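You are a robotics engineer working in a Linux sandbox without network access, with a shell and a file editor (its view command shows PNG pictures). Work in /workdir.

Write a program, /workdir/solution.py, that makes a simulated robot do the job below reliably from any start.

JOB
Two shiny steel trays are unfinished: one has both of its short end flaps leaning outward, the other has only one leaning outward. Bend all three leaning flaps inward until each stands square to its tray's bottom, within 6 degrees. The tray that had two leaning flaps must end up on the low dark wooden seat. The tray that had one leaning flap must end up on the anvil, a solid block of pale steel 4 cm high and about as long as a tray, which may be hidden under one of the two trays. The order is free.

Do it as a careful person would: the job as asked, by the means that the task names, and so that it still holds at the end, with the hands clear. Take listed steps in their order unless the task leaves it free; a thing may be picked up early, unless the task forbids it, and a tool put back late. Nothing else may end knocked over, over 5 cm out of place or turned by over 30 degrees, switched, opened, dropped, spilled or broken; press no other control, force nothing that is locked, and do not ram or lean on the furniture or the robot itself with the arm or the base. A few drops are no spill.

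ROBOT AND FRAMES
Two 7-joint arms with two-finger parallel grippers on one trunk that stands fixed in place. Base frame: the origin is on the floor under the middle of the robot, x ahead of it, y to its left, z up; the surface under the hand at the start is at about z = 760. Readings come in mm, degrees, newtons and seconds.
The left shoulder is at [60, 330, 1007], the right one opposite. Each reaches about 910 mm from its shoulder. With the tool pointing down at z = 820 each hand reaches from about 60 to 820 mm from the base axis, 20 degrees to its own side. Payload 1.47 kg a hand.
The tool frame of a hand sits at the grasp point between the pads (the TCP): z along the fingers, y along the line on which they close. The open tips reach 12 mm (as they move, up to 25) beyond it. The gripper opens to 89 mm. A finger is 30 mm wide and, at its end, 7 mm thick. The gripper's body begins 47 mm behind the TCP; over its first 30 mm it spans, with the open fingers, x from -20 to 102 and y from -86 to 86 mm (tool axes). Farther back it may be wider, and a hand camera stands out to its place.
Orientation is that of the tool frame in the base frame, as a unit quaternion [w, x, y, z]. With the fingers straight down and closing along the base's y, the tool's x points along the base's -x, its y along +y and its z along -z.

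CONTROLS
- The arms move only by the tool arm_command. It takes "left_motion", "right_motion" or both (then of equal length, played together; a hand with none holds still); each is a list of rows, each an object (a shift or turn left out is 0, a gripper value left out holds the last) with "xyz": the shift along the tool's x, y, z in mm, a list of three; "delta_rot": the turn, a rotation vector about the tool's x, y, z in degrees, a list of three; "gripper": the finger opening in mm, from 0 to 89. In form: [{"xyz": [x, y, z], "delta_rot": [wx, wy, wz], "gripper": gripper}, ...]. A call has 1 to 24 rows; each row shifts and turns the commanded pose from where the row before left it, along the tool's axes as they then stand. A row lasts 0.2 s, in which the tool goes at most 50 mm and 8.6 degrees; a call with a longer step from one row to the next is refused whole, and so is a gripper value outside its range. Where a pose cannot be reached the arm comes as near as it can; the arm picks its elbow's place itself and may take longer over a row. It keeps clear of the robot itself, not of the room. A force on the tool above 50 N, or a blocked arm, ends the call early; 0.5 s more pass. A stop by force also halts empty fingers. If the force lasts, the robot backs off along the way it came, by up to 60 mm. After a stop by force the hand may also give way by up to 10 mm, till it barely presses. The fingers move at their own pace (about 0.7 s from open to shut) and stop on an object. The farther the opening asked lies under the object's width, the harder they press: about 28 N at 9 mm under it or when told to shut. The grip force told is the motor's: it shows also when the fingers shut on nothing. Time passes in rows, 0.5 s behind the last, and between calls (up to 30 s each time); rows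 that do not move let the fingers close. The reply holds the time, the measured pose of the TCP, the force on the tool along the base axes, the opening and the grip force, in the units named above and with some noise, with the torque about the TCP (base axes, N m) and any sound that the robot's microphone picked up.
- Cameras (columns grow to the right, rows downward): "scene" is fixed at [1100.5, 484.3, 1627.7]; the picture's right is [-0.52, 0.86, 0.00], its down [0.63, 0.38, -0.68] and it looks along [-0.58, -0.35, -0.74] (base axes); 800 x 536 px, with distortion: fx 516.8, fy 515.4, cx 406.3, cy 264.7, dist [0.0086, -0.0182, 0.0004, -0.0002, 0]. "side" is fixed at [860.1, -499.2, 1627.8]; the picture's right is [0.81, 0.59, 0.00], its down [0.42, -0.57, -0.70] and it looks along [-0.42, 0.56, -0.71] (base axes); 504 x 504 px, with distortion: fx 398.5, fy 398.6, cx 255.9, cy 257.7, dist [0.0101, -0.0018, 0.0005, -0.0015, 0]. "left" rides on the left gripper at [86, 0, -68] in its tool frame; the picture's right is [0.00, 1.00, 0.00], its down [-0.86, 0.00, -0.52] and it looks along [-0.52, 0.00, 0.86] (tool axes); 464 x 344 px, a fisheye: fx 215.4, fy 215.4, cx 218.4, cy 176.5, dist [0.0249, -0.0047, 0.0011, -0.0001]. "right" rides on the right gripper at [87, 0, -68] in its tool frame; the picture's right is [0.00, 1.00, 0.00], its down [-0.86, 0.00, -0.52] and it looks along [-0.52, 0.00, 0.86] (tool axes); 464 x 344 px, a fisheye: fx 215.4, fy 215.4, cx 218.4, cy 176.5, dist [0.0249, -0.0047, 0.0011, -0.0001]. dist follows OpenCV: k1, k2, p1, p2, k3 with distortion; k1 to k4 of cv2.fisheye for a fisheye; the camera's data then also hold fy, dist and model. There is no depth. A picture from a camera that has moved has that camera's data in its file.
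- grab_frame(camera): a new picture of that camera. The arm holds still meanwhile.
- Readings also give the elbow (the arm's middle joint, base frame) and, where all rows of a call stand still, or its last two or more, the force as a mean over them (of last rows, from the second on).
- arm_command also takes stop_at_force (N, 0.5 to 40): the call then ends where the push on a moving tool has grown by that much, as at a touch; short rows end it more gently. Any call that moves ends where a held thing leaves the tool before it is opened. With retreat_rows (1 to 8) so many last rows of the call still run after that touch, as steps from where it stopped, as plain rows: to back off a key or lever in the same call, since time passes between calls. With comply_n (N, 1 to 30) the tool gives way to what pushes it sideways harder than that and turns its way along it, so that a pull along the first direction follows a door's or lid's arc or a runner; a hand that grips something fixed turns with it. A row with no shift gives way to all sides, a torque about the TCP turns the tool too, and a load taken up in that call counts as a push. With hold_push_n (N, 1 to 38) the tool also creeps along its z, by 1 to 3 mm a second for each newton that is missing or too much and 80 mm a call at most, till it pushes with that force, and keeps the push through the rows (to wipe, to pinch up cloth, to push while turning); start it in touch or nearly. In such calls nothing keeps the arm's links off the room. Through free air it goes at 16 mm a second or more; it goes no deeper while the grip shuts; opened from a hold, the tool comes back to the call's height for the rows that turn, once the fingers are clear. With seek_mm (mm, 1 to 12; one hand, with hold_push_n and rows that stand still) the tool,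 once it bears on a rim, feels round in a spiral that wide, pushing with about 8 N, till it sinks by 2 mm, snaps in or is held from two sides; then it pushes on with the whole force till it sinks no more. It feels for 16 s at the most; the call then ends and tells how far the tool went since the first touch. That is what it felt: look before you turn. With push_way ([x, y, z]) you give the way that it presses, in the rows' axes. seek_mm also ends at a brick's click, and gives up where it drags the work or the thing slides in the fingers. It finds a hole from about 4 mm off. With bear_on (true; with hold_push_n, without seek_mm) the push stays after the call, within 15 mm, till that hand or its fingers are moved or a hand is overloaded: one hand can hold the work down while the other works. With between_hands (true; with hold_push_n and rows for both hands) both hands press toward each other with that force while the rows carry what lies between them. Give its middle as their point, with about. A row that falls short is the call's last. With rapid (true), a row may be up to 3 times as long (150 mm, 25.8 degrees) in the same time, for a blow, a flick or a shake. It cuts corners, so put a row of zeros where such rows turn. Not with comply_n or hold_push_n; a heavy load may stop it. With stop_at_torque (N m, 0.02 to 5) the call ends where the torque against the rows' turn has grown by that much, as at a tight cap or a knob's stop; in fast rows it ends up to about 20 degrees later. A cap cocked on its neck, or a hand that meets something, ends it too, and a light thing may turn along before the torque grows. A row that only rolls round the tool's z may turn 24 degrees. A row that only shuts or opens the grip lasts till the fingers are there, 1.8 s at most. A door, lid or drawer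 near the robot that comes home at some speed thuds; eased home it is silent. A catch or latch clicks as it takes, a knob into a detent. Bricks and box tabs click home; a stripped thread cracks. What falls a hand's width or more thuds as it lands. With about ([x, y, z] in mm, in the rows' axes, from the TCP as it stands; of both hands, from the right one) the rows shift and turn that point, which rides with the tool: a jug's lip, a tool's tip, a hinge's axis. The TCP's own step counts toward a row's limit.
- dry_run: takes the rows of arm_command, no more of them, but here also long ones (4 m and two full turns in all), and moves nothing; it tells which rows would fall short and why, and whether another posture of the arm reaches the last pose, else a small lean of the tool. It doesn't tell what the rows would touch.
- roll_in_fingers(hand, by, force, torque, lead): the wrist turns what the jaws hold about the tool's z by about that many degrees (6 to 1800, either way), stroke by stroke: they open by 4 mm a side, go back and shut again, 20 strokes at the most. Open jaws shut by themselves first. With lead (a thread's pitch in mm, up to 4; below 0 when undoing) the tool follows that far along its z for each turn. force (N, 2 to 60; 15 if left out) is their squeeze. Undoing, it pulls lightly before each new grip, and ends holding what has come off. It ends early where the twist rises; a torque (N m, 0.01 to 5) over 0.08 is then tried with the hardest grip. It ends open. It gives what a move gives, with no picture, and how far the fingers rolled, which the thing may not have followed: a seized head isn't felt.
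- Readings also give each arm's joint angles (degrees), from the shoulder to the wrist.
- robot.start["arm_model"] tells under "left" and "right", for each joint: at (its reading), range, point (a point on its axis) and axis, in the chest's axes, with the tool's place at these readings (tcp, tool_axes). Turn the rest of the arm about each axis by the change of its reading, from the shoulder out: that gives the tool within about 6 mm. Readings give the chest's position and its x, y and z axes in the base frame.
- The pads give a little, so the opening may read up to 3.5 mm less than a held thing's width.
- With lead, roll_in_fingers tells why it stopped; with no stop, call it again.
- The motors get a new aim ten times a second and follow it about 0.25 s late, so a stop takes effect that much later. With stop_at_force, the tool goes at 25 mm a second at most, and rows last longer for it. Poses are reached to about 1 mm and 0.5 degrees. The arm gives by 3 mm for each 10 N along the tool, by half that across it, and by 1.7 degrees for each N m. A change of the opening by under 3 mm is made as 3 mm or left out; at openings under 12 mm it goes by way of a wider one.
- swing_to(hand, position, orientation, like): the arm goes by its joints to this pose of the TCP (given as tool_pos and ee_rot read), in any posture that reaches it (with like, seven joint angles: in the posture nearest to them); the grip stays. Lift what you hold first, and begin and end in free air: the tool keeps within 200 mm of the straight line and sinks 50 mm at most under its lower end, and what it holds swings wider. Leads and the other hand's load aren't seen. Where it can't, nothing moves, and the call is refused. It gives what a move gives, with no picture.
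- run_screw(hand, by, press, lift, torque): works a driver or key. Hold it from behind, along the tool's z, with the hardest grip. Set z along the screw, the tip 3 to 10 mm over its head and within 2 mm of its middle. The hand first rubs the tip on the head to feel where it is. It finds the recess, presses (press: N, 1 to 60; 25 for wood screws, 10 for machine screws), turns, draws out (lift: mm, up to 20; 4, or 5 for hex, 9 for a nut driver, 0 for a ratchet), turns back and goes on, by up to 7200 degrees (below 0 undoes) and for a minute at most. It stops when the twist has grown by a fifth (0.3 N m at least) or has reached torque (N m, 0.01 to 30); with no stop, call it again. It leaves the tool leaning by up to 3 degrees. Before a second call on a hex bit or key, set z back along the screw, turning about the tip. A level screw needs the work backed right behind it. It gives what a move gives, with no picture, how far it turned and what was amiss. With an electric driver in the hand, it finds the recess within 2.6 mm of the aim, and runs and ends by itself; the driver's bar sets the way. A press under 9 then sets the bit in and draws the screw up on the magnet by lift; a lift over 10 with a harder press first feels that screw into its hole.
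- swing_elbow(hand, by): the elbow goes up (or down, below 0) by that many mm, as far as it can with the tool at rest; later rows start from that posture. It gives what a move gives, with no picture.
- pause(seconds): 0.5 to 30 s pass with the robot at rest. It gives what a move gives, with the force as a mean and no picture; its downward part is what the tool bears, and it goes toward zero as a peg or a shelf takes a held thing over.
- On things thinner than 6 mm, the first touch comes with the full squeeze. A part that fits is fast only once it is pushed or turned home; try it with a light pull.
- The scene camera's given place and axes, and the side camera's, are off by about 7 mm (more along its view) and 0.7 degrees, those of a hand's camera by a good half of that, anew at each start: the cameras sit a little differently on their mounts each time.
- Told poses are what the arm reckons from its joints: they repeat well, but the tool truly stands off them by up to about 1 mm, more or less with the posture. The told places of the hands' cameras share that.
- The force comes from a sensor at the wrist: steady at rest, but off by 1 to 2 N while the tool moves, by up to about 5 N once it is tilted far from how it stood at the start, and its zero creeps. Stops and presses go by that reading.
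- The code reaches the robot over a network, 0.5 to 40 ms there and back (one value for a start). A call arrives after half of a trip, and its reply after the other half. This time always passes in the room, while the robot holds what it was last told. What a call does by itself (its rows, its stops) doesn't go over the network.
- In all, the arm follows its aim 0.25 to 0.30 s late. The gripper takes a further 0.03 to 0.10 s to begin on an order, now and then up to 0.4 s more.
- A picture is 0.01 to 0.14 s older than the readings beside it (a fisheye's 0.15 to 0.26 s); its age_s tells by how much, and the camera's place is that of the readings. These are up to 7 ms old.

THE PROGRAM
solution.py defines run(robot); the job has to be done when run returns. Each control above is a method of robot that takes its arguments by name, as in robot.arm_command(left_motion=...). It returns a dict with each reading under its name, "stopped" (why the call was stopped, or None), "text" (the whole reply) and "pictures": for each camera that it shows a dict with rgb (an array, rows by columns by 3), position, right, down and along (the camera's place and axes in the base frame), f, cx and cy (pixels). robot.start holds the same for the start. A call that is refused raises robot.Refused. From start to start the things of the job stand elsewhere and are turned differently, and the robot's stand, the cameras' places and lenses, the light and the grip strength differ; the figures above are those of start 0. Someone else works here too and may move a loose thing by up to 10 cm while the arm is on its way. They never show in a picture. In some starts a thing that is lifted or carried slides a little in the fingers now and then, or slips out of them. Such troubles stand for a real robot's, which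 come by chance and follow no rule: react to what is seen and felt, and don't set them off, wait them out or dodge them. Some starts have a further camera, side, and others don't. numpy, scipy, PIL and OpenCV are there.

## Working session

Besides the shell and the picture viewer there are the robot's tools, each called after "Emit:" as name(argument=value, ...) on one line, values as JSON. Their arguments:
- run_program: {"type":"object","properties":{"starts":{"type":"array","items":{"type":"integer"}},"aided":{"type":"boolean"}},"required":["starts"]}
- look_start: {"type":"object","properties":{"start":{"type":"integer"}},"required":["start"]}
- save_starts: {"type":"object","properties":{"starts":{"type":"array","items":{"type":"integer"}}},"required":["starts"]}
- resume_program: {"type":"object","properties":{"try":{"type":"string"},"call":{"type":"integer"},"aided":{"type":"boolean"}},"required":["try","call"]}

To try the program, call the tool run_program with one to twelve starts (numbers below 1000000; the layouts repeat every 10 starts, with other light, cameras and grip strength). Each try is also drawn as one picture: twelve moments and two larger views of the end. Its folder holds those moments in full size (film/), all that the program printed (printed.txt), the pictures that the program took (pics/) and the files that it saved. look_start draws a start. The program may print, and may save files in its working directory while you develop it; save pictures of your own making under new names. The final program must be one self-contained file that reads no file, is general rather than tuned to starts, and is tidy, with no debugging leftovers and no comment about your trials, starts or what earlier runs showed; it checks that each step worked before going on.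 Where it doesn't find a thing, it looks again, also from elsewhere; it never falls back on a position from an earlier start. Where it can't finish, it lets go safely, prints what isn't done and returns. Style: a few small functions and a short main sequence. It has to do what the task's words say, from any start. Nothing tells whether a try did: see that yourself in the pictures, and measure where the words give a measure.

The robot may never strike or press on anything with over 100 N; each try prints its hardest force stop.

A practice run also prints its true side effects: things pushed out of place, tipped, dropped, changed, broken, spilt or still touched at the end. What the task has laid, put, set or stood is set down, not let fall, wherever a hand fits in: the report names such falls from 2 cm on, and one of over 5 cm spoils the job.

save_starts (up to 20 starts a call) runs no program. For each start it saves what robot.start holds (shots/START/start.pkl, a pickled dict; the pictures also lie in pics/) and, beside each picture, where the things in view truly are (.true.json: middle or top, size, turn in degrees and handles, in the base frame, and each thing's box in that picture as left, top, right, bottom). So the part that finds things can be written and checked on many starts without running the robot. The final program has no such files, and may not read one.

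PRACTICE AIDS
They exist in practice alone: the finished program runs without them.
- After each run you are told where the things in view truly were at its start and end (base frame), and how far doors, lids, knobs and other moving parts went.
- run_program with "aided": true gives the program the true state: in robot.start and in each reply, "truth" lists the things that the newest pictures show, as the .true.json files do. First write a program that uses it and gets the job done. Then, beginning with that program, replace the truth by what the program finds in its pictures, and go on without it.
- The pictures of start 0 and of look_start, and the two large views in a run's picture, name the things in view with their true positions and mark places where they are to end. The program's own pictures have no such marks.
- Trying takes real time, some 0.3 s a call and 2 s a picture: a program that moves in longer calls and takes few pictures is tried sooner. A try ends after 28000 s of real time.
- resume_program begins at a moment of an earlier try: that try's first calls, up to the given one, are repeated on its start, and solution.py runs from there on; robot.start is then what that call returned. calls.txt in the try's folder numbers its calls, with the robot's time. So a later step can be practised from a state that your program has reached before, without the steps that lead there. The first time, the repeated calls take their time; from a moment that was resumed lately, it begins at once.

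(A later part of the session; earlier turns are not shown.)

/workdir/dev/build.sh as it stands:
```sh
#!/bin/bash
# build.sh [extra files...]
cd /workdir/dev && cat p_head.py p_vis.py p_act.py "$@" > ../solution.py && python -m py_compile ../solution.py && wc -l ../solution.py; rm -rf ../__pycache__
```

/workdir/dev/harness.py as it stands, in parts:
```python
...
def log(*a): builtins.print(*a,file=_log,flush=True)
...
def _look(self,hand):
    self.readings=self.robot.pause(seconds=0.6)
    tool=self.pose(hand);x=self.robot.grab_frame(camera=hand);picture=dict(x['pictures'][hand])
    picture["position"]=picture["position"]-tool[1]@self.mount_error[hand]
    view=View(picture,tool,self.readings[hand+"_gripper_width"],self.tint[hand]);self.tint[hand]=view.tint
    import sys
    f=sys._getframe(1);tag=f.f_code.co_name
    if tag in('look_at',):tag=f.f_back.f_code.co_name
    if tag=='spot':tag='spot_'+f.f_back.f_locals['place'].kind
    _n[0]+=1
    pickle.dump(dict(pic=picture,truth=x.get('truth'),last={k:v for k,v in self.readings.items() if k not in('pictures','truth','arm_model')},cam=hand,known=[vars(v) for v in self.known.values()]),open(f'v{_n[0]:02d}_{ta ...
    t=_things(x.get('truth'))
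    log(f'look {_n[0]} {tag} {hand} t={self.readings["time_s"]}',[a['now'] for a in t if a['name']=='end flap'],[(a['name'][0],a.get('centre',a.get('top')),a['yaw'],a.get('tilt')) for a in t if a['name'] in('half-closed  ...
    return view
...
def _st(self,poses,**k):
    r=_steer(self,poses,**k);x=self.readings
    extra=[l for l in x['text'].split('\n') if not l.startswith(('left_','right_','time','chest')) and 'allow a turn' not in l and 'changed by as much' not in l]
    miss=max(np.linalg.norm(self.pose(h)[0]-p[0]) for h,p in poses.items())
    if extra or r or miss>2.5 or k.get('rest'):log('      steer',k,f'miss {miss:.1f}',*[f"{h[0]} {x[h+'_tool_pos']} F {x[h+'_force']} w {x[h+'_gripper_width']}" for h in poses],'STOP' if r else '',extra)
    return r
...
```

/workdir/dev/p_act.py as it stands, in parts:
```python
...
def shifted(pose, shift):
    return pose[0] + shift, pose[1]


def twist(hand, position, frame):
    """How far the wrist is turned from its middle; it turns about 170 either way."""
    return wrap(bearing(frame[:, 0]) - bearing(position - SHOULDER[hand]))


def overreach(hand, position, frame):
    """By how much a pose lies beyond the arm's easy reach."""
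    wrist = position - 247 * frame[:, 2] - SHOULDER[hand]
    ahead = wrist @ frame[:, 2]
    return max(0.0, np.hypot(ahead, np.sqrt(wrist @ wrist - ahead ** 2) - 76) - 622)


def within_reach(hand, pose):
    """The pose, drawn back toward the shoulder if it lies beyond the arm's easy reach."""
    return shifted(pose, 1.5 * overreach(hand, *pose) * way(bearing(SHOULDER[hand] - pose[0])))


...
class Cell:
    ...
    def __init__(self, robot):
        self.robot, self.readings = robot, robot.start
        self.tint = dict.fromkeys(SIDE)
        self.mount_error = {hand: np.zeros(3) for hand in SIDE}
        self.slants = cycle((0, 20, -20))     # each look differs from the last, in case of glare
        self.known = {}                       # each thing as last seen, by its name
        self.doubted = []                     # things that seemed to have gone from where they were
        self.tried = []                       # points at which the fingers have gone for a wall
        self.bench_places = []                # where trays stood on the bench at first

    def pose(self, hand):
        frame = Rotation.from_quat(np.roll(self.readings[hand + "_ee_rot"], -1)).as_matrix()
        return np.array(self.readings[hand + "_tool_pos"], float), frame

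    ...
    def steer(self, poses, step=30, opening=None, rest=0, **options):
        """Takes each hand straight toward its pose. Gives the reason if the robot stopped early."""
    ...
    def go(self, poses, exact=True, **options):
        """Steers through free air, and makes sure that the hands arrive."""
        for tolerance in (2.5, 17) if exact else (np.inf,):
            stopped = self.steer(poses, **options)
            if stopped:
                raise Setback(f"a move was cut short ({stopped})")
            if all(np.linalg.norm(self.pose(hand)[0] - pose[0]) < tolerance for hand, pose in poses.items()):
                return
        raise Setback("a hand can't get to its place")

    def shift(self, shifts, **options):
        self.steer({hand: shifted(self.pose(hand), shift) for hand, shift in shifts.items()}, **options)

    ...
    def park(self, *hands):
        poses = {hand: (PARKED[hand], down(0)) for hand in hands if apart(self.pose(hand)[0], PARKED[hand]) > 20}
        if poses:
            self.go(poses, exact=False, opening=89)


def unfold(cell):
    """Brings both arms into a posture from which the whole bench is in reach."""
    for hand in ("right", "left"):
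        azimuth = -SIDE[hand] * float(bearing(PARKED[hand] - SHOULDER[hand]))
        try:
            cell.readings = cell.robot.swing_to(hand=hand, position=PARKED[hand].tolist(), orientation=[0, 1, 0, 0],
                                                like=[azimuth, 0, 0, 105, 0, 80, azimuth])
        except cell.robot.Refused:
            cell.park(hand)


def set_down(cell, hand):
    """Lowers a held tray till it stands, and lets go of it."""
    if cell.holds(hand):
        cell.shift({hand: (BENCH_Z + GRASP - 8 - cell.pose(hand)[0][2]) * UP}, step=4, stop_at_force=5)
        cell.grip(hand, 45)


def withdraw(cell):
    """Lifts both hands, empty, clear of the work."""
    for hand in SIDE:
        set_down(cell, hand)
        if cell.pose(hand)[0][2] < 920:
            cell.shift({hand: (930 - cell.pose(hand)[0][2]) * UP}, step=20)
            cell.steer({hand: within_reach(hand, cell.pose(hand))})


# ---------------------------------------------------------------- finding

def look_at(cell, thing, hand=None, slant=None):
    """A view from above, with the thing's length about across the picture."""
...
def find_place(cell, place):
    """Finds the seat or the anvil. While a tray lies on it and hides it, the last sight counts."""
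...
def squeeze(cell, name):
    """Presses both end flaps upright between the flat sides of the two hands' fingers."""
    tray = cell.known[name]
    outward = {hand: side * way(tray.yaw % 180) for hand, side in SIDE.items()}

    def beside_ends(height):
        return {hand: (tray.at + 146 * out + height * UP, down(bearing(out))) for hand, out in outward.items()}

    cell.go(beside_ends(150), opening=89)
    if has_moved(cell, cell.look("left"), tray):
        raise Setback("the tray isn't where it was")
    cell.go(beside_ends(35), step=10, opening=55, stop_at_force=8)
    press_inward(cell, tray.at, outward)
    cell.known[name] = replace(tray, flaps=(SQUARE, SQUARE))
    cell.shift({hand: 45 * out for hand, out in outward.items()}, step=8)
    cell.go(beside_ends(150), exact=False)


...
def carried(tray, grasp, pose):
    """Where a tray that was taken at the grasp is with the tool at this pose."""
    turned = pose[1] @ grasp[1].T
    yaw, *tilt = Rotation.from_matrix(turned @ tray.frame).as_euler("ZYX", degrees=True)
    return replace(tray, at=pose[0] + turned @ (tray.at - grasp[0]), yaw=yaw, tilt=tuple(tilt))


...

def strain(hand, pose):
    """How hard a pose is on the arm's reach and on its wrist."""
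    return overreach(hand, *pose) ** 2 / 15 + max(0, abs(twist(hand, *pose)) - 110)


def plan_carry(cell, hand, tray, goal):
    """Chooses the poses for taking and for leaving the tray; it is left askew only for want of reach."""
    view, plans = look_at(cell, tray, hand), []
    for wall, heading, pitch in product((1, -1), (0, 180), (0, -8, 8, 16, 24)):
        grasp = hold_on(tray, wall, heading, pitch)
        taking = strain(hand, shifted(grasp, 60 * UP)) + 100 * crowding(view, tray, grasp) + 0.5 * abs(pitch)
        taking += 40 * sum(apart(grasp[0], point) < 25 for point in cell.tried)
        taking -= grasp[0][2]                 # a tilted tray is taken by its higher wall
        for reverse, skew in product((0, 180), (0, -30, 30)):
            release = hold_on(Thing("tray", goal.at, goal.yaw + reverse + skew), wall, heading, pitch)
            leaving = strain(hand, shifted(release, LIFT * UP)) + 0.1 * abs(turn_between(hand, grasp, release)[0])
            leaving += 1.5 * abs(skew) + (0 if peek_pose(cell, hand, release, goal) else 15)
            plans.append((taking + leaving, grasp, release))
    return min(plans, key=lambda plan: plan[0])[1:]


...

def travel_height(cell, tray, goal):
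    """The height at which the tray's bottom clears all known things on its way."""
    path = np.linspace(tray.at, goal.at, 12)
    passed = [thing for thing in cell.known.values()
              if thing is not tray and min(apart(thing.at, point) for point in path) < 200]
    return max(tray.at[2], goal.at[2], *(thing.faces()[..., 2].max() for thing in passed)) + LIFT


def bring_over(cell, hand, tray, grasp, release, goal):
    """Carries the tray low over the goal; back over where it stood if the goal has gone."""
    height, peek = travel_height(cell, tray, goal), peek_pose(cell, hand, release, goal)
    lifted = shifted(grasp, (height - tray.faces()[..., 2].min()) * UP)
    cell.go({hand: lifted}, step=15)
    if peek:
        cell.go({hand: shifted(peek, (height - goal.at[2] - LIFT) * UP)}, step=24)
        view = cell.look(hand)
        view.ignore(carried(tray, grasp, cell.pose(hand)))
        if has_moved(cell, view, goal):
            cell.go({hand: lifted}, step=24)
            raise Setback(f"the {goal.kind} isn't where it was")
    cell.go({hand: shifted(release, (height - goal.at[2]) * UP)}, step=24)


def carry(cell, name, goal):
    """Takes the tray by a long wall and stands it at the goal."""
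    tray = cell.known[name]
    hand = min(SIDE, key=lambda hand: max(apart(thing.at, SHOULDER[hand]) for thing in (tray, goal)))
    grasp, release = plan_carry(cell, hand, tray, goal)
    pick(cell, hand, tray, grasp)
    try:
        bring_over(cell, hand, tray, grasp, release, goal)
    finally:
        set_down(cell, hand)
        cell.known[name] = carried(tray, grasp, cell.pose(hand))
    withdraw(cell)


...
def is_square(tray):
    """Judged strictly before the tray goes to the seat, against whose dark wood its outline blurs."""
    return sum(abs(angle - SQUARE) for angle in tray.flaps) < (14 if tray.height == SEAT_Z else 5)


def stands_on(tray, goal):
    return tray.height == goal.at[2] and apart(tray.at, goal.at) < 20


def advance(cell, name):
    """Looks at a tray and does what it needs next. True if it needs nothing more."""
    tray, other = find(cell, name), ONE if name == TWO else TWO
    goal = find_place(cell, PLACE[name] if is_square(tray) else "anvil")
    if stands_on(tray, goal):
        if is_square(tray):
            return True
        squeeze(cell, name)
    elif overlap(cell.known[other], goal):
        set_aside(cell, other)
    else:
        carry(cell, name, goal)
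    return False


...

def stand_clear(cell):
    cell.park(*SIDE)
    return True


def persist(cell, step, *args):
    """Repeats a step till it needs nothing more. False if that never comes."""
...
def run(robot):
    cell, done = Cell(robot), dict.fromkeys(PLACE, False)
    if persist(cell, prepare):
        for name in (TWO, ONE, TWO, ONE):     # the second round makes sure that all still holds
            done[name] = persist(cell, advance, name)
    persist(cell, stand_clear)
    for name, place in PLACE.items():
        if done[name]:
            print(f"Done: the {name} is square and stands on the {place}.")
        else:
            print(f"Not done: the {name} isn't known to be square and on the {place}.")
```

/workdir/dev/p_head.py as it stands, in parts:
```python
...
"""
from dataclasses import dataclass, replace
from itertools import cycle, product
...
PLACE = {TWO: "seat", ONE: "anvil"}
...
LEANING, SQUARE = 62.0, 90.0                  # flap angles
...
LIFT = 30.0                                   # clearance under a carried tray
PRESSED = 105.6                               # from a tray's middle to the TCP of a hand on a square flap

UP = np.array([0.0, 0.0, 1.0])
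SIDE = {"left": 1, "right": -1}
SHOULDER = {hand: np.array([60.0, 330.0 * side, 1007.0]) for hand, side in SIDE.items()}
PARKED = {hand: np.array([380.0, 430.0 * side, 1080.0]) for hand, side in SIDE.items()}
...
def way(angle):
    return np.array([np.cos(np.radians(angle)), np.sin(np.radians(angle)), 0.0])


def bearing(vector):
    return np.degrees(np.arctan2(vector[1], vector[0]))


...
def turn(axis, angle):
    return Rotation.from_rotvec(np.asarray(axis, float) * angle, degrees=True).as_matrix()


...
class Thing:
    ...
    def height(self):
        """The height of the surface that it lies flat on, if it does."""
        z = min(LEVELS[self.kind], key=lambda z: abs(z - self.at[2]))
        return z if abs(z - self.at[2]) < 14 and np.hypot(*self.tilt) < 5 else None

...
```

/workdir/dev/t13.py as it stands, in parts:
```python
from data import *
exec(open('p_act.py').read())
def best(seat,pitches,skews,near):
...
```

Emit:
resume_program(try="015_start68", call=94)

```text
start 68: the program ran to its end; ended at 170 s after 4 calls; force stops 0; side effects: none; picture: runs/016_start68/film.png
truly, at the start (base frame, mm): end flap middle [490.0, -1.0, 821.0], turned to 62.0 degrees (shut 0.0, open 90.0); end flap middle [490.0, 201.0, 821.0], turned to 62.0 degrees (shut 0.0, open 90.0); half-closed steel tray middle [490.0, 100.0, 800.0], turned -90.0 degrees; low wooden seat middle [819.0, 301.0, 789.0], turned -94.0 degrees; unclosed steel tray middle [502.0, -124.0, 760.0], turned 87.0 degrees; anvil block top [490.0, 100.0, 800.0], turned -90.0 degrees; end flap middle [507.0, -23.0, 781.0], turned to 62.0 degrees (shut 0.0, open 90.0); long flap middle [447.0, -121.0, 784.0], turned to 90.0 degrees (shut 0.0, open 90.0); long flap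 middle [435.0, 100.0, 824.0], turned to 90.0 degrees (shut 0.0, open 90.0); end flap middle [497.0, -214.0, 784.0], turned to 90.0 degrees (shut 0.0, open 90.0); long flap middle [545.0, 100.0, 824.0], turned to 90.0 degrees (shut 0.0, open 90.0); long flap middle [557.0, -127.0, 784.0], turned to 90.0 degrees (shut 0.0, open 90.0); steel anvil block middle [490.0, 100.0, 780.0], turned -90.0 degrees; small steel tray middle [640.0, -325.0, 917.0], turned -168.0 degrees; small steel tray middle [608.0, -327.0, 811.0], turned -97.0 degrees; small steel tray middle [632.0, -254.0, 781.0], turned -101.0 degrees
truly, at the end (base frame, mm): end flap middle [811.0, 214.0, 842.0], turned to 89.5 degrees (shut 0.0, open 90.0); end flap middle [825.0, 393.0, 842.0], turned to 89.9 degrees (shut 0.0, open 90.0); half-closed steel tray middle [818.0, 304.0, 818.0], turned -94.0 degrees; low wooden seat middle [819.0, 301.0, 789.0], turned -94.0 degrees; unclosed steel tray middle [502.0, -124.0, 760.0], turned 87.0 degrees; anvil block top [490.0, 100.0, 800.0], turned -90.0 degrees; end flap middle [507.0, -23.0, 781.0], turned to 62.0 degrees (shut 0.0, open 90.0); small steel tray middle [640.0, -325.0, 917.0], turned -168.0 degrees; small steel tray middle [669.0, -394.0, 927.0], turned -150.0 degrees; small steel tray middle [608.0, -327.0, 811.0], turned -97.0 degrees; steel tray middle [653.0, -355.0, 864.0], turned -113.0 degrees; end flap middle [497.0, -214.0, 784.0], turned to 90.0 degrees (shut 0.0, open 90.0); red basin middle [518.0, 703.0, 834.0], turned -81.0 degrees; old orange basin middle [518.0, 703.0, 823.0], turned -90.0 degrees; long flap middle [447.0, -121.0, 784.0], turned to 90.0 degrees (shut 0.0, open 90.0); small steel tray middle [632.0, -254.0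, 781.0], turned -101.0 degrees
truly, parts that move: end flap turns from 0 (shut) to 90 (open) degrees: 62 at the start, 62 to 62 on the way, 62 at the end; end flap turns from 0 (shut) to 90 (open) degrees: 62 at the start, 62 to 62 on the way, 62 at the end; end flap turns from 0 (shut) to 90 (open) degrees: 62 at the start, 62 to 62 on the way, 62 at the end; long flap turns from 0 (shut) to 90 (open) degrees: 90 at the start, 90 to 90 on the way, 90 at the end; long flap turns from 0 (shut) to 90 (open) degrees: 90 at the start, 90 to 90 on the way, 90 at the end; end flap turns from 0 (shut) to 90 (open) degrees: 90 at the start, 90 to 90 on the way, 90 at the end; long flap turns from 0 (shut) to 90 (open) degrees: 90 at the start, 90 to 90 on the way, 90 at the end; long flap turns from 0 (shut) to 90 (open) degrees: 90 at the start, 90 to 90 on the way, 90 at the end
start [747.1, 307.0, 981.6] [0.016, 0.856, -0.515, 0.05] [-1.9, 73.7, -28.9, -3.4, 34.0, 105.3, -60.8] [353.0, 365.0, 1045.0] ['left hand out of reach, approached as far as the arm can: row 2 (row 2: joint 4 at its end (1 is at the shoulder); short by 3.0 mm and 6.0 degrees)', "left joints allow a turn about the tool's z of: [110.0, -230.0]"]
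['stopped', 'text', 'time_s', 'left_tool_pos', 'left_ee_rot', 'left_force', 'left_torque', 'left_gripper_width', 'left_finger_force', 'left_joint angles', 'left_elbow', 'left hand out of reach, approached as far as the arm can', 'right_tool_pos', 'right_ee_rot', 'right_force', 'right_torque', 'right_gripper_width', 'right_finger_force', 'right_joint angles', 'right_elbow', "left joints allow a turn about the tool's z of", 'chest position', 'chest axes', 'pictures', 'arm_model']
park [746.1, 307.4, 983.6] [0.015, 0.858, -0.511, 0.05] [-2.0, 73.6, -28.8, -3.7, 34.0, 105.6, -60.2] [353.1, 365.9, 1044.9] ['left hand out of reach, approached as far as the arm can: row 1 (row 1: joint 4 at its end (1 is at the shoulder); short by 27.0 mm and 4.0 degrees)', "left joints allow a turn about the tool's z of: [110.0, -230.0]"]
park [744.3, 308.1, 984.8] [0.016, 0.86, -0.507, 0.045] [-1.8, 73.3, -29.0, -3.2, 33.8, 105.9, -59.9] [352.9, 364.8, 1046.8] ['left hand out of reach, approached as far as the arm can: row 1 (row 1: joint 4 at its end (1 is at the shoulder); short by 26.0 mm and 4.0 degrees)', "left joints allow a turn about the tool's z of: [110.0, -230.0]"]
unfold [379.8, 429.6, 1080.0] [0.0, 1.0, 0.001, 0.0] [-16.4, -27.9, -0.7, 124.7, -0.3, 83.2, -16.9] [-27.1, 304.9, 1291.1] []
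```

```bash
cd /workdir/dev && python - <<'EOF'
s=open('harness.py').read()
s=s.replace('''    if extra or r or miss>2.5 or k.get('rest'):''','''    import sys
    for h,p in poses.items():
        j=x[h+'_joint angles']
        if j[3]<62:
            f=sys._getframe(1);names=[]
            while f and len(names)<4:names.append(f.f_code.co_name);f=f.f_back
            log('      ELBOW',h,j,'over',round(overreach(h,*p)),'now',round(overreach(h,*self.pose(h))),p[0],names)
    if extra or r or miss>2.5 or k.get('rest'):''')
open('harness.py','w').write(s)
EOF
./build.sh harness.py
```

```text
866 ../solution.py
```

Emit:
run_program(starts=[68], aided=true)

```text
start 68: the program ran to its end; ended at 318 s after 259 calls; force stops 0; side effects: none; picture: runs/017_start68/film.png
truly, at the start (base frame, mm): end flap middle [490.0, -1.0, 821.0], turned to 62.0 degrees (shut 0.0, open 90.0); end flap middle [490.0, 201.0, 821.0], turned to 62.0 degrees (shut 0.0, open 90.0); half-closed steel tray middle [490.0, 100.0, 800.0], turned -90.0 degrees; low wooden seat middle [819.0, 301.0, 789.0], turned -94.0 degrees; unclosed steel tray middle [502.0, -124.0, 760.0], turned 87.0 degrees; anvil block top [490.0, 100.0, 800.0], turned -90.0 degrees; end flap middle [507.0, -23.0, 781.0], turned to 62.0 degrees (shut 0.0, open 90.0); long flap middle [447.0, -121.0, 784.0], turned to 90.0 degrees (shut 0.0, open 90.0); long flap middle [435.0, 100.0, 824.0], turned to 90.0 degrees (shut 0.0, open 90.0); end flap middle [497.0, -214.0, 784.0], turned to 90.0 degrees (shut 0.0, open 90.0); long flap middle [545.0, 100.0, 824.0], turned to 90.0 degrees (shut 0.0, open 90.0); long flap middle [557.0, -127.0, 784.0], turned to 90.0 degrees (shut 0.0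, open 90.0); steel anvil block middle [490.0, 100.0, 780.0], turned -90.0 degrees; small steel tray middle [640.0, -325.0, 917.0], turned -168.0 degrees; small steel tray middle [608.0, -327.0, 811.0], turned -97.0 degrees; small steel tray middle [632.0, -254.0, 781.0], turned -101.0 degrees
truly, at the end (base frame, mm): end flap middle [813.0, 211.0, 842.0], turned to 89.5 degrees (shut 0.0, open 90.0); end flap middle [827.0, 391.0, 842.0], turned to 90.2 degrees (shut 0.0, open 90.0); half-closed steel tray middle [820.0, 301.0, 818.0], turned -94.0 degrees; low wooden seat middle [819.0, 301.0, 789.0], turned -94.0 degrees; unclosed steel tray middle [487.0, 99.0, 800.0], turned 89.0 degrees; anvil block top [490.0, 100.0, 800.0], turned -90.0 degrees; end flap middle [488.0, 200.0, 821.0], turned to 62.0 degrees (shut 0.0, open 90.0); long flap middle [765.0, 306.0, 842.0], turned to 90.0 degrees (shut 0.0, open 90.0); long flap middle [875.0, 297.0, 842.0], turned to 90.0 degrees (shut 0.0, open 90.0); long flap middle [542.0, 99.0, 824.0], turned to 90.0 degrees (shut 0.0, open 90.0); small steel tray middle [640.0, -325.0, 917.0], turned -168.0 degrees; small steel tray middle [669.0, -394.0, 927.0], turned -150.0 degrees; small steel tray middle [608.0, -327.0, 811.0], turned -97.0 degrees; steel tray middle [653.0, -355.0, 864.0], turned -113.0 degrees; steel anvil block middle [490.0, 100.0, 780.0], turned -90.0 degrees; long flap middle [432.0, 100.0, 824.0], turned to 90.0 degrees (shut 0.0, open 90.0)
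truly, parts that move: end flap turns from 0 (shut) to 90 (open) degrees: 62 at the start, 62 to 62 on the way, 62 at the end; end flap turns from 0 (shut) to 90 (open) degrees: 62 at the start, 62 to 62 on the way, 62 at the end; end flap turns from 0 (shut) to 90 (open) degrees: 62 at the start, 62 to 62 on the way, 62 at the end; long flap turns from 0 (shut) to 90 (open) degrees: 90 at the start, 90 to 90 on the way, 90 at the end; long flap turns from 0 (shut) to 90 (open) degrees: 90 at the start, 90 to 90 on the way, 90 at the end; end flap turns from 0 (shut) to 90 (open) degrees: 90 at the start, 90 to 90 on the way, 90 at the end; long flap turns from 0 (shut) to 90 (open) degrees: 90 at the start, 90 to 90 on the way, 90 at the end; long flap turns from 0 (shut) to 90 (open) degrees: 90 at the start, 90 to 90 on the way, 90 at the end
Setback: a hand can't get to its place.
Setback: a hand can't get to its place.
Setback: a hand can't get to its place.
Setback: a hand can't get to its place.
Setback: a hand can't get to its place.
Setback: a hand can't get to its place.
Setback: a hand can't get to its place.
Setback: a hand can't get to its place.
Setback: a hand can't get to its place.
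Setback: a hand can't get to its place.
Setback: a hand can't get to its place.
Setback: a hand can't get to its place.
Done: the tray with two leaning flaps is square and stands on the seat.
Not done: the tray with one leaning flap isn't known to be square and on the anvil.
```

```bash
cd /workdir/runs/017_start68 && grep -v "^look\|   near" log.txt | cut -c1-330 | sed -n '1,45p'; echo; for d in ../009_start38 ../011_start48 ../012_start48; do grep "plan" $d/log.txt | cut -c1-200; done
```

```text
   calibrated left [ 3.2  1.8 -6.7]
   calibrated right [-4.9  1.7  6.4]
   confirm tray [ 1.6 -1.9  0.4] 0.1 1.0 
      steer {'step': 4, 'rest': 3} miss 0.7 l [488.2, 226.7, 834.7] F [0.1, 0.2, 0.0] w 54.7 r [489.9, -29.8, 834.2] F [-0.2, -0.2, 0.3] w 54.7  []
      steer {'step': 4, 'rest': 3} miss 15.9 l [489.1, 223.7, 835.6] F [-0.1, 25.1, 4.5] w 54.7 r [493.7, -27.5, 833.7] F [-3.4, -27.8, 8.2] w 55.9  []
      steer {'step': 4, 'rest': 3} miss 3.1 l [490.5, 215.9, 838.3] F [-1.0, 23.8, 9.0] w 55.2 r [494.5, -17.7, 834.8] F [-0.2, -22.3, 6.7] w 55.2  []
      steer {'step': 4, 'rest': 3} miss 4.2 l [489.9, 206.0, 835.3] F [0.8, 18.7, 2.2] w 53.5 r [494.4, -9.7, 835.2] F [-0.3, -20.1, 6.9] w 55.9  []
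      steer {'step': 4, 'rest': 3} miss 2.4 l [489.9, 205.6, 835.3] F [0.9, 22.3, 2.5] w 53.5 r [494.4, -6.2, 835.3] F [-0.3, -21.5, 7.4] w 55.9  []
      steer {'step': 4, 'rest': 3} miss 2.3 l [489.9, 205.5, 835.4] F [0.4, 25.5, 3.3] w 53.5 r [494.4, -6.2, 835.3] F [-0.5, -22.1, 7.7] w 55.9  []
      steer {'step': 4, 'rest': 3} miss 1.2 l [490.0, 204.1, 835.1] F [0.7, 27.3, 3.3] w 53.5 r [494.3, -7.2, 835.1] F [-0.6, -23.1, 8.1] w 55.9  []
      steer {'step': 4, 'rest': 3} miss 1.0 l [490.0, 204.0, 835.1] F [0.5, 28.6, 3.5] w 53.5 r [494.3, -7.0, 835.1] F [-1.8, -25.3, 9.0] w 55.9  []
      steer {'step': 8} miss 16.5 l [488.9, 232.5, 835.2] F [0.1, 0.0, -0.1] w 54.5 r [489.0, -37.5, 833.9] F [-0.2, 0.1, 0.3] w 54.7  []
   plan left [434.9  94.5 830. ] -58 [764.3 303.  848. ] -92 pitch 0.0 roll 0.0 over 18 peek False
   confirm tray [-0.7 -0.2  2.5] 0.0 0.89 
   confirm tray [1.3 0.7 2. ] -0.4 0.96 
      grip left 0 0.7 23.4 [0.0, -0.1, -0.1]
      ELBOW left [-2.0, 59.5, 11.4, 41.6, -10.2, 79.5, -88.7] over 18 now 18 [764.3 303.  878. ] ['go', 'bring_over', 'carry', 'advance']
      ELBOW left [-2.8, 59.3, 11.6, 46.9, -10.1, 74.3, -88.6] over 8 now 13 [764.9 301.9 782. ] ['shift', 'set_down', 'carry', 'advance']
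      steer {'step': 4, 'stop_at_force': 5} miss 66.2 l [765.3, 302.2, 848.2] F [0.2, 0.4, 0.2] w 0.7 STOP []
      grip left 45 44.9 0.0 [-0.1, 0.2, 0.1]
      ELBOW left [-0.5, 65.0, 13.8, 22.8, -12.7, 92.4, -89.7] over 31 now 27 [765.4 302.1 930. ] ['shift', 'withdraw', 'carry', 'advance']
      ELBOW left [4.3, 78.3, 26.5, -4.1, -26.9, 105.3, -92.1] over 0 now 9 [722.8 303.6 930.3] ['withdraw', 'carry', 'advance', 'persist']
      steer {} miss 20.1 l [742.9, 302.6, 930.5] F [0.3, 0.8, 0.1] w 44.9  ['left hand out of reach, approached as far as the arm can: row 2 (row 2: joint 4 at its end (1 is at the shoulder); short by 18.0 mm and 0.0 degrees)']
      ELBOW left [2.4, 73.7, 27.9, -3.7, -23.9, 105.3, -63.3] over 0 now 10 [ 745.7  310.1 1057.1] ['go', 'look_at', 'spot', 'find']
      steer {'opening': 89} miss 73.2 l [746.7, 305.8, 984.0] F [-0.2, 0.6, 0.0] w 88.8  ['left hand out of reach, approached as far as the arm can: row 6 (row 6: joint 4 at its end (1 is at the shoulder); short by 10.0 mm and 6.0 degrees)']
      ELBOW left [2.2, 73.3, 27.9, -3.4, -23.6, 105.0, -57.3] over 0 now 10 [ 742.7  302.8 1009.7] ['go', 'look_at', 'spot', 'find_place']
      steer {'opening': 89} miss 22.9 l [748.1, 305.8, 987.7] F [-0.2, 0.4, 0.0] w 88.8  ['left hand out of reach, approached as far as the arm can: row 2 (row 2: joint 4 at its end (1 is at the shoulder); short by 3.0 mm and 6.0 degrees)']
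      ELBOW left [2.3, 73.4, 27.8, -3.7, -23.6, 105.4, -57.2] over 0 now 10 [ 380.  430. 1080.] ['go', 'park', 'look_at', 'spot']
      steer {'opening': 89} miss 397.9 l [746.6, 306.0, 987.6] F [-0.3, 0.4, 0.0] w 88.8  ['left hand out of reach, approached as far as the arm can: row 1 (row 1: joint 4 at its end (1 is at the shoulder); short by 27.0 mm and 4.0 degrees)']
      ELBOW left [2.3, 72.8, 27.7, -2.8, -23.7, 105.5, -56.3] over 0 now 11 [ 465.   106.9 1012. ] ['go', 'look_at', 'spot', 'find']
      steer {'opening': 89} miss 343.9 l [745.6, 304.5, 989.1] F [-0.1, 0.5, 0.2] w 88.8  ['left hand out of reach, approached as far as the arm can: row 1 (row 1: joint 4 at its end (1 is at the shoulder); short by 26.0 mm and 3.0 degrees)']
      ELBOW left [2.5, 73.2, 27.6, -3.9, -23.7, 106.1, -56.6] over 0 now 10 [ 380.  430. 1080.] ['go', 'park', 'look_at', 'plan_carry']
      steer {'opening': 89} miss 395.2 l [744.0, 305.3, 990.0] F [0.2, 0.2, -0.3] w 88.8  ['left hand out of reach, approached as far as the arm can: row 1 (row 1: joint 4 at its end (1 is at the shoulder); short by 27.0 mm and 4.0 degrees)']
      steer {'opening': 89} miss 3.2 r [476.7, -126.3, 1010.0] F [-0.3, 0.1, 0.1] w 88.8  []
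   plan right [ 448.1 -123.2  790. ] 59 [432.2  97.1 830. ] 40 pitch 0.0 roll 0.0 over 0 peek True
   confirm tray [ 0.2 -0.4  1.2] 0.1 0.97 
   confirm tray [ 0.2 -0.2  2.6] 0.2 0.97 
      grip right 0 0.7 23.9 [-0.2, -0.2, 0.2]
   confirm anvil [ 5.5  0.8 -0. ] 0.9 0.83 
      steer {'step': 4, 'stop_at_force': 5} miss 47.8 r [431.9, 97.5, 829.8] F [-1.1, 0.0, 1.0] w 0.7 STOP []
      grip right 45 44.9 0.1 [-0.4, -0.1, 0.2]
      steer {'opening': 89} miss 2.5 r [382.4, -430.8, 1080.3] F [0.1, -0.3, 0.0] w 88.8  []
      ELBOW left [2.9, 73.4, 27.5, -4.6, -23.7, 106.4, -56.0] over 0 now 8 [ 464.4   88.7 1051.9] ['go', 'look_at', 'spot', 'find']
      steer {'opening': 89} miss 356.8 l [742.7, 303.5, 990.7] F [-0.3, 0.2, 0.2] w 88.8  ['left hand out of reach, approached as far as the arm can: row 1 (row 1: joint 4 at its end (1 is at the shoulder); short by 28.0 mm and 6.0 degrees)']
      ELBOW left [2.8, 72.7, 27.3, -3.5, -23.7, 106.5, -55.1] over 0 now 10 [ 464.4  105.  1012. ] ['go', 'look_at', 'spot', 'find_place']

look 18 plan_carry left t=125.1 [] []
   plan left [435.6  98.3 830. ] -59 [764.5 305.7 848. ] -93 pitch 0.0 over 18 peek False
look 23 plan_carry left t=159.0 [] []
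   plan left [764.9 308.4 848. ] -94 [435.6  99.1 830. ] -59 pitch 0.0 over 0 peek True
look 26 plan_carry left t=176.8 [] []
   plan left [765.7 306.3 848. ] -93 [435.7  99.2 830. ] -59 pitch 0.0 over 0 peek True
look 29 plan_carry left t=194.8 [] []
   plan left [765.7 306.5 848. ] -93 [435.6  99.1 830. ] -59 pitch 0.0 over 0 peek True
look 34 plan_carry right t=233.2 [] []
   plan right [ 447.4 -120.   790. ] 59 [435.8  98.9 830. ] 41 pitch 0.0 over 0 peek True
look 19 plan_carry left t=125.0 [89.3, 89.4, 62.0] [('h', [490.0, 98.0, 800.0], -90.0, 0), ('l', [819.0, 301.0, 789.0], -94.0, 0), ('u', [502.0, -124.0, 760.0], 87.0, 0), ('a', [490.0, 100.0, 800.0], 
   plan left [434.8  98.5 830. ] -59 [763.6 305.6 848. ] -92 pitch 0.0 roll 0.0 over 17 peek False
look 25 plan_carry left t=157.0 [89.3, 89.4, 62.0, 90.0] [('h', [687.0, 218.0, 760.0], -95.0, 0), ('l', [819.0, 301.0, 789.0], -94.0, 0), ('u', [502.0, -124.0, 760.0], 87.0, 0), ('a', [490.0, 100.0, 8
   plan left [632.6 223.6 790. ] 95 [763.7 305.4 848. ] 87 pitch 0.0 roll 0.0 over 17 peek False
look 32 plan_carry right t=209.7 [89.3, 89.4, 62.0, 90.0] [('h', [819.0, 300.0, 818.0], -94.0, 0), ('l', [819.0, 301.0, 789.0], -94.0, 0), ('u', [502.0, -124.0, 760.0], 87.0, 0), ('a', [490.0, 100.0, 
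   plan right [ 445.7 -120.7  790. ] 58 [434.8 100.1 830. ] 41 pitch 0.0 roll 0.0 over 0 peek True
look 37 plan_carry left t=242.8 [89.3, 89.4, 62.0, 90.0] [('h', [819.0, 300.0, 818.0], -94.0, 0), ('l', [819.0, 301.0, 789.0], -94.0, 0), ('u', [494.0, 36.0, 800.0], 89.0, 0), ('a', [490.0, 100.0, 800
   plan left [438.7  36.5 830. ] -53 [435.9  98.5 830. ] -58 pitch 0.0 roll 0.0 over 0 peek True
look 23 plan_carry left t=149.8 [90.1, 89.2, 62.0] [('h', [490.0, 100.0, 800.0], -90.0, 0), ('l', [819.0, 301.0, 789.0], -94.0, 0), ('u', [502.0, -124.0, 760.0], 87.0, 0), ('a', [490.0, 100.0, 800.0],
   plan left [435.2  98.2 830. ] -58 [717.  334.8 848. ] -105 pitch 0.0 roll 0.0 over 0 peek True
look 30 plan_carry left t=197.0 [90.1, 89.2, 62.0] [('h', [491.0, 99.0, 800.0], -90.0, 0), ('l', [819.0, 301.0, 789.0], -94.0, 0), ('u', [502.0, -124.0, 760.0], 87.0, 0), ('a', [490.0, 100.0, 800.0], 
   plan left [545.8  98.2 830. ] -65 [763.6 305.  848. ] 88 pitch 0.0 roll 0.0 over 17 peek False
look 37 plan_carry left t=252.6 [90.1, 89.2, 62.0, 90.0] [('h', [819.0, 299.0, 818.0], 86.0, 0), ('l', [819.0, 301.0, 789.0], -94.0, 0), ('u', [502.0, -124.0, 760.0], 87.0, 0), ('a', [490.0, 100.0, 80
   plan left [585.7 -96.  790. ] -48 [545.2  99.4 830. ] -65 pitch 0.0 roll 0.0 over 0 peek True
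look 42 plan_carry left t=283.5 [90.1, 89.2, 62.0, 90.0] [('h', [819.0, 299.0, 818.0], 86.0, 0), ('l', [819.0, 301.0, 789.0], -94.0, 0), ('u', [502.0, -124.0, 760.0], 87.0, 0), ('a', [490.0, 100.0, 80
   plan left [ 444.4 -119.6  790. ] -44 [408.2 180.1 830. ] -67 pitch 0.0 roll 0.0 over 0 peek True
look 49 plan_carry right t=345.3 [90.1, 89.2, 62.0, 90.0] [('h', [819.0, 299.0, 818.0], 86.0, 0), ('l', [819.0, 301.0, 789.0], -94.0, 0), ('u', [499.0, -124.0, 760.0], 87.0, 0), ('a', [490.0, 100.0, 8
   plan right [ 551.2 -125.8  790. ] 64 [545.2  99.5 830. ] 48 pitch 0.0 roll 0.0 over 0 peek True
```

```bash
cd /workdir/dev && cp p_act.py p_act_v4.bak && python - <<'EOF'
s=open('p_act.py').read()
def rep(a,b):
    global s
    assert s.count(a)==1,(s.count(a),a)
    s=s.replace(a,b)
rep('''    """By how much a pose lies beyond the arm's easy reach."""
''','''    """By how much a pose lies beyond the arm's easy reach; at 27 the elbow is straight and may lock."""
''')
rep('''    """The pose, drawn back toward the shoulder if it lies beyond the arm's easy reach."""
    return shifted(pose, 1.5 * overreach(hand, *pose) * way(bearing(SHOULDER[hand] - pose[0])))
''','''    """The pose, leaned as far as it takes to bring the wrist within the arm's easy reach."""
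    position, across = pose[0], way(bearing(pose[0] - SHOULDER[hand]) - 90)
    frames = [turn(across, lean) @ pose[1] for lean in range(0, 25, 2)]
    return position, min(frames, key=lambda frame: overreach(hand, position, frame))
''')
rep('''        self.tried = []    ''','''        self.pressed = set()                  # trays whose flaps the hands have pressed home
        self.tried = []    ''')
rep('''        for tolerance in (2.5, 17) if exact else (np.inf,):
''','''        for tolerance in (2.5 if exact else 17, 17):
''')
a=s.index('def unfold(cell):');b=s.index('def set_down')
s=s[:a]+'''def unfold(cell, hand):
    """Swings an arm, by its joints, into a posture from which the whole bench is in reach."""
    azimuth = -SIDE[hand] * float(bearing(PARKED[hand] - SHOULDER[hand]))
    with suppress(cell.robot.Refused):
        cell.readings = cell.robot.swing_to(hand=hand, position=PARKED[hand].tolist(), orientation=[0, 1, 0, 0],
                                            like=[azimuth, 0, 0, 105, 0, 80, azimuth])


'''+s[b:]
a=s.index('def withdraw(cell):');b=s.index('# ---------------------------------------------------------------- finding')
s=s[:a]+'''def lift(cell, hand, height):
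    """Takes an empty hand straight up to that height."""
    rise = height - cell.pose(hand)[0][2]
    if rise > 10:
        cell.steer({hand: within_reach(hand, shifted(cell.pose(hand), rise * UP))}, step=20)


def stand_clear(cell):
    """Parks both hands, empty; an arm that can't go there straight goes by its joints."""
    for hand in SIDE:
        set_down(cell, hand)
        lift(cell, hand, CLEAR_Z)
    for hand in SIDE:
        try:
            cell.park(hand)
        except Setback:
            lift(cell, hand, CLEAR_Z + 80)
            unfold(cell, hand)


'''+s[b:]
rep('''    cell.known[name] = replace(tray, flaps=(SQUARE, SQUARE))
''','''    cell.pressed.add(name)
    cell.known[name] = replace(tray, flaps=(SQUARE, SQUARE))
''')
rep('''    return overreach(hand, *pose) ** 2 / 15 + max(0, abs(twist(hand, *pose)) - 110)
''','''    excess = overreach(hand, *pose)
    return excess ** 2 / 15 + 30 * max(0, excess - 21) + max(0, abs(twist(hand, *pose)) - 110)
''')
rep('''    view, plans = look_at(cell, tray, hand), []
''','''    view, plans = look_at(cell, tray, hand), []
    above = (travel_height(cell, tray, goal) - goal.at[2]) * UP
''')
rep("leaving = strain(hand, shifted(release, LIFT * UP)) +","leaving = strain(hand, shifted(release, above)) +")
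rep('''        cell.known[name] = carried(tray, grasp, cell.pose(hand))
    withdraw(cell)
''','''        cell.known[name] = carried(tray, grasp, cell.pose(hand))
    lift(cell, hand, CLEAR_Z)
''')
rep('''    goal = find_place(cell, PLACE[name] if is_square(tray) else "anvil")
    if stands_on(tray, goal):
        if is_square(tray):
''','''    square = name in cell.pressed and is_square(tray)
    goal = find_place(cell, PLACE[name] if square else "anvil")
    if stands_on(tray, goal):
        if square:
''')
rep('''    unfold(cell)
    trays =''','''    trays =''')
rep('''def stand_clear(cell):
    cell.park(*SIDE)
    return True


''','')
rep('''            withdraw(cell)
            setbacks''','''            stand_clear(cell)
            setbacks''')
rep('''    if persist(cell, prepare):
''','''    for hand in ("right", "left"):
        unfold(cell, hand)
    if persist(cell, prepare):
''')
rep("    persist(cell, stand_clear)\n","    stand_clear(cell)\n")
# travel_height ahead of plan_carry
a=s.index('def travel_height');b=s.index('def bring_over');blk=s[a:b];s=s[:a]+s[b:]
s=s.replace('def strain(hand, pose):',blk+'def strain(hand, pose):')
open('p_act.py','w').write(s)
h=open('p_head.py').read()
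h=h.replace('from dataclasses import','from contextlib import suppress\nfrom dataclasses import')
h=h.replace('''PRESSED = 105.6 ''','''CLEAR_Z = 930.0                               # height of the TCP at which the fingers clear every tray
PRESSED = 105.6 ''')
open('p_head.py','w').write(h)
EOF
sed -i 's/CLEAR_Z/FREE_Z/g' p_act.py; sed -i 's/^CLEAR_Z = 930.0 /FREE_Z = 930.0  /' p_head.py; grep -n "withdraw" p_*.py; sed -n 18,30p p_head.py
grep -h "steer" ../runs/009_*/log.txt ../runs/01[0-4]_*/log.txt | grep -v "'step'" | awk '{for(i=1;i<=NF;i++) if($i=="miss" && $(i+1)>10) print}' | cut -c1-260 | head -20
```

```text
BENCH_Z, ANVIL_Z, SEAT_Z = 760.0, 800.0, 818.0
LEVELS = {"tray": (BENCH_Z, ANVIL_Z, SEAT_Z), "anvil": (ANVIL_Z,), "seat": (SEAT_Z,)}
SIZE = {"tray": (180.0, 110.0), "anvil": (172.0, 96.0), "seat": (270.0, 132.0)}
WALL = 47.0                                   # height of a tray's walls and flaps
PLANK = 20.0                                  # thickness of the seat's top
LEANING, SQUARE = 62.0, 90.0                  # flap angles
WORK_AREA = (230.0, 980.0, -450.0, 560.0)     # x from, x to, y from, y to
CLEAR = 0.7                                   # share of an outline that must show for a thing to count
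GRASP = 30.0                                  # height of the TCP over a held tray's bottom
LIFT = 30.0                                   # clearance under a carried tray
FREE_Z = 930.0                                # height of the TCP at which the fingers clear every tray
PRESSED = 105.6                               # from a tray's middle to the TCP of a hand on a square flap

      steer {'opening': 89} miss 130.3 l [763.7, 306.2, 928.9] F [0.0, 0.1, 0.1] w 88.8  ['left hand out of reach, approached as far as the arm can: row 1 (row 1: the arm is stretched; short by 8.0 mm and 7.0 degrees)']
      steer {'opening': 45} miss 39.1 l [755.5, 308.6, 995.9] F [0.0, -0.3, 0.6] w 44.9  ['left hand out of reach, approached as far as the arm can: row 9 (row 9: the arm is stretched; short by 4.0 mm and 3.0 degrees)']
      steer {'opening': 45} miss 32.3 l [755.1, 308.1, 988.8] F [0.1, -0.5, 0.6] w 44.9  ['left hand out of reach, approached as far as the arm can: row 2 (row 2: the arm is stretched; short by 7.0 mm and 6.0 degrees)']
      steer {'opening': 45} miss 37.0 l [756.6, 305.3, 993.9] F [0.1, -0.3, 0.4] w 45.3  ['left hand out of reach, approached as far as the arm can: row 10 (row 10: the arm is stretched; short by 4.0 mm and 3.0 degrees)']
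      steer {'opening': 45} miss 34.2 l [755.6, 305.2, 990.7] F [-0.1, -0.3, 0.4] w 45.3  ['left hand out of reach, approached as far as the arm can: row 1 (row 1: the arm is stretched; short by 3.0 mm and 3.0 degrees)']
      steer {'opening': 45} miss 36.3 l [754.8, 306.3, 992.6] F [0.1, -0.2, 0.2] w 44.9  ['left hand out of reach, approached as far as the arm can: row 10 (row 10: the arm is stretched; short by 7.0 mm and 7.0 degrees)']
      steer {'opening': 45} miss 30.2 l [755.1, 306.1, 986.3] F [-0.1, -0.2, 0.7] w 44.9  ['left hand out of reach, approached as far as the arm can: row 2 (row 2: the arm is stretched; short by 6.0 mm and 5.0 degrees)']
```

```bash
cd /workdir/dev && cat > x_lock.py <<'EOF'


# drill: the first lift at the seat is made the old way, so that the elbow locks
_lift=lift;_once=[]
def lift(cell,hand,height):
    if not _once and cell.pose(hand)[0][0]>700:
        _once.append(1)
        cell.shift({hand:(930-cell.pose(hand)[0][2])*UP},step=20)
        cell.shift({hand:np.array([-42.,1,0])})
        return
    _lift(cell,hand,height)
EOF
./build.sh harness.py x_lock.py
```

```text
890 ../solution.py
```

Emit:
run_program(starts=[68], aided=true)

```text
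start 68: the program ran to its end; ended at 284 s after 167 calls; force stops 0; side effects: none; picture: runs/018_start68/film.png
truly, at the start (base frame, mm): end flap middle [490.0, -1.0, 821.0], turned to 62.0 degrees (shut 0.0, open 90.0); end flap middle [490.0, 201.0, 821.0], turned to 62.0 degrees (shut 0.0, open 90.0); half-closed steel tray middle [490.0, 100.0, 800.0], turned -90.0 degrees; low wooden seat middle [819.0, 301.0, 789.0], turned -94.0 degrees; unclosed steel tray middle [502.0, -124.0, 760.0], turned 87.0 degrees; anvil block top [490.0, 100.0, 800.0], turned -90.0 degrees; end flap middle [507.0, -23.0, 781.0], turned to 62.0 degrees (shut 0.0, open 90.0); long flap middle [447.0, -121.0, 784.0], turned to 90.0 degrees (shut 0.0, open 90.0); long flap middle [435.0, 100.0, 824.0], turned to 90.0 degrees (shut 0.0, open 90.0); end flap middle [497.0, -214.0, 784.0], turned to 90.0 degrees (shut 0.0, open 90.0); long flap middle [545.0, 100.0, 824.0], turned to 90.0 degrees (shut 0.0, open 90.0); long flap middle [557.0, -127.0, 784.0], turned to 90.0 degrees (shut 0.0, open 90.0); steel anvil block middle [490.0, 100.0, 780.0], turned -90.0 degrees; small steel tray middle [640.0, -325.0, 917.0], turned -168.0 degrees; small steel tray middle [608.0, -327.0, 811.0], turned -97.0 degrees; small steel tray middle [632.0, -254.0, 781.0], turned -101.0 degrees
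truly, at the end (base frame, mm): end flap middle [813.0, 213.0, 842.0], turned to 89.2 degrees (shut 0.0, open 90.0); end flap middle [826.0, 393.0, 842.0], turned to 89.7 degrees (shut 0.0, open 90.0); half-closed steel tray middle [819.0, 303.0, 818.0], turned -94.0 degrees; low wooden seat middle [819.0, 301.0, 789.0], turned -94.0 degrees; unclosed steel tray middle [490.0, 99.0, 800.0], turned 90.0 degrees; anvil block top [490.0, 100.0, 800.0], turned -90.0 degrees; end flap middle [490.0, 190.0, 824.0], turned to 88.8 degrees (shut 0.0, open 90.0); small steel tray middle [640.0, -325.0, 917.0], turned -168.0 degrees; small steel tray middle [669.0, -394.0, 927.0], turned -150.0 degrees; small steel tray middle [608.0, -327.0, 811.0], turned -97.0 degrees; steel tray middle [653.0, -355.0, 864.0], turned -113.0 degrees; red basin middle [518.0, 703.0, 834.0], turned -81.0 degrees; old orange basin middle [518.0, 703.0, 823.0], turned -90.0 degrees; long flap middle [435.0, 99.0, 824.0], turned to 90.0 degrees (shut 0.0, open 90.0); small steel tray middle [632.0, -254.0, 781.0], turned -101.0 degrees; large steel tray middle [751.0, -459.0, 858.0], turned 67.0 degrees
truly, parts that move: end flap turns from 0 (shut) to 90 (open) degrees: 62 at the start, 62 to 90 on the way, 90 at the end; end flap turns from 0 (shut) to 90 (open) degrees: 62 at the start, 62 to 62 on the way, 62 at the end; end flap turns from 0 (shut) to 90 (open) degrees: 62 at the start, 62 to 62 on the way, 62 at the end; long flap turns from 0 (shut) to 90 (open) degrees: 90 at the start, 90 to 90 on the way, 90 at the end; long flap turns from 0 (shut) to 90 (open) degrees: 90 at the start, 90 to 90 on the way, 90 at the end; end flap turns from 0 (shut) to 90 (open) degrees: 90 at the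 start, 90 to 90 on the way, 90 at the end; long flap turns from 0 (shut) to 90 (open) degrees: 90 at the start, 90 to 90 on the way, 90 at the end; long flap turns from 0 (shut) to 90 (open) degrees: 90 at the start, 90 to 90 on the way, 90 at the end
Setback: a hand can't get to its place.
Done: the tray with two leaning flaps is square and stands on the seat.
Done: the tray with one leaning flap is square and stands on the anvil.
```

```bash
cd /workdir/runs/018_start68 && grep  "ELBOW\|PRINT\|plan \|reach" log.txt | cut -c1-260 | head -30; cd /workdir/dev && ./build.sh harness.py
```

```text
   plan left [435.   95.2 830. ] -58 [764.5 302.9 848. ] -92 pitch 0.0 roll 0.0 over 18 peek False
      ELBOW left [-2.5, 59.0, 11.6, 42.8, -10.2, 79.0, -88.8] over 18 now 17 [764.5 302.9 878. ] ['go', 'bring_over', 'carry', 'advance']
      ELBOW left [-2.8, 59.4, 11.6, 46.5, -10.3, 74.8, -88.5] over 7 now 13 [763.8 303.6 782. ] ['shift', 'set_down', 'carry', 'advance']
      ELBOW left [1.3, 64.8, 4.1, 22.9, -3.6, 92.3, -91.4] over 29 now 26 [764.5 303.7 930. ] ['shift', 'lift', 'carry', 'advance']
      ELBOW left [2.2, 78.6, 1.4, -3.8, -1.3, 105.5, -92.2] over 0 now 9 [720.2 304.7 928.9] ['shift', 'lift', 'carry', 'advance']
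      steer {} miss 21.9 l [742.0, 304.6, 930.6] F [-0.2, 0.5, -0.2] w 44.9  ['left hand out of reach, approached as far as the arm can: row 2 (row 2: joint 4 at its end (1 is at the shoulder); short by 20.0 mm and 0.0 degrees)']
      ELBOW left [0.4, 73.8, 3.5, -3.2, 1.2, 105.4, -63.8] over 0 now 10 [ 745.   311.6 1058.5] ['go', 'look_at', 'spot', 'find']
      steer {'opening': 89} miss 73.9 l [745.9, 307.6, 984.7] F [-0.1, 0.4, -0.2] w 88.8  ['left hand out of reach, approached as far as the arm can: row 6 (row 6: joint 4 at its end (1 is at the shoulder); short by 10.0 mm and 6.0 degrees)']
      ELBOW left [0.3, 73.3, 3.5, -3.8, 1.2, 105.3, -57.9] over 0 now 9 [ 745.   311.6 1058.5] ['go', 'look_at', 'spot', 'find']
      steer {'opening': 89} miss 63.6 l [747.1, 307.6, 995.1] F [0.2, 0.8, 0.6] w 88.8  ['left hand out of reach, approached as far as the arm can: row 2 (row 2: joint 4 at its end (1 is at the shoulder); short by 10.0 mm and 6.0 degrees)']
PRINT Setback: a hand can't get to its place.
      ELBOW left [0.4, 72.6, 3.3, -2.7, 1.1, 105.3, -57.4] over 0 now 11 [ 380.  430. 1080.] ['go', 'park', 'stand_clear', 'persist']
      steer {'opening': 89} miss 394.7 l [746.2, 308.4, 997.0] F [-0.1, 0.2, 0.0] w 88.8  ['left hand out of reach, approached as far as the arm can: row 1 (row 1: joint 4 at its end (1 is at the shoulder); short by 27.0 mm and 4.0 degrees)']
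      ELBOW left [0.3, 72.7, 3.4, -3.4, 1.1, 105.7, -57.5] over 0 now 10 [ 380.  430. 1080.] ['go', 'park', 'stand_clear', 'persist']
      steer {'opening': 89} miss 393.4 l [745.2, 308.9, 998.2] F [-0.1, 0.3, 0.5] w 88.8  ['left hand out of reach, approached as far as the arm can: row 1 (row 1: joint 4 at its end (1 is at the shoulder); short by 27.0 mm and 4.0 degrees)']
      ELBOW left [0.2, 72.9, 3.5, -3.9, 1.2, 105.6, -57.0] over 0 now 9 [ 745.2  308.9 1010. ] ['lift', 'lift', 'stand_clear', 'persist']
      steer {'step': 20} miss 10.4 l [745.7, 308.9, 999.6] F [-0.1, 0.5, 0.2] w 88.8  ['left hand out of reach, approached as far as the arm can: row 1 (row 1: joint 4 at its end (1 is at the shoulder); short by 10.0 mm and 4.0 degrees)']
   plan right [ 448.  -122.9  790. ] 59 [434.6  98.2 830. ] 41 pitch 0.0 roll 0.0 over 0 peek True
PRINT Done: the tray with two leaning flaps is square and stands on the seat.
PRINT Done: the tray with one leaning flap is square and stands on the anvil.
879 ../solution.py
```

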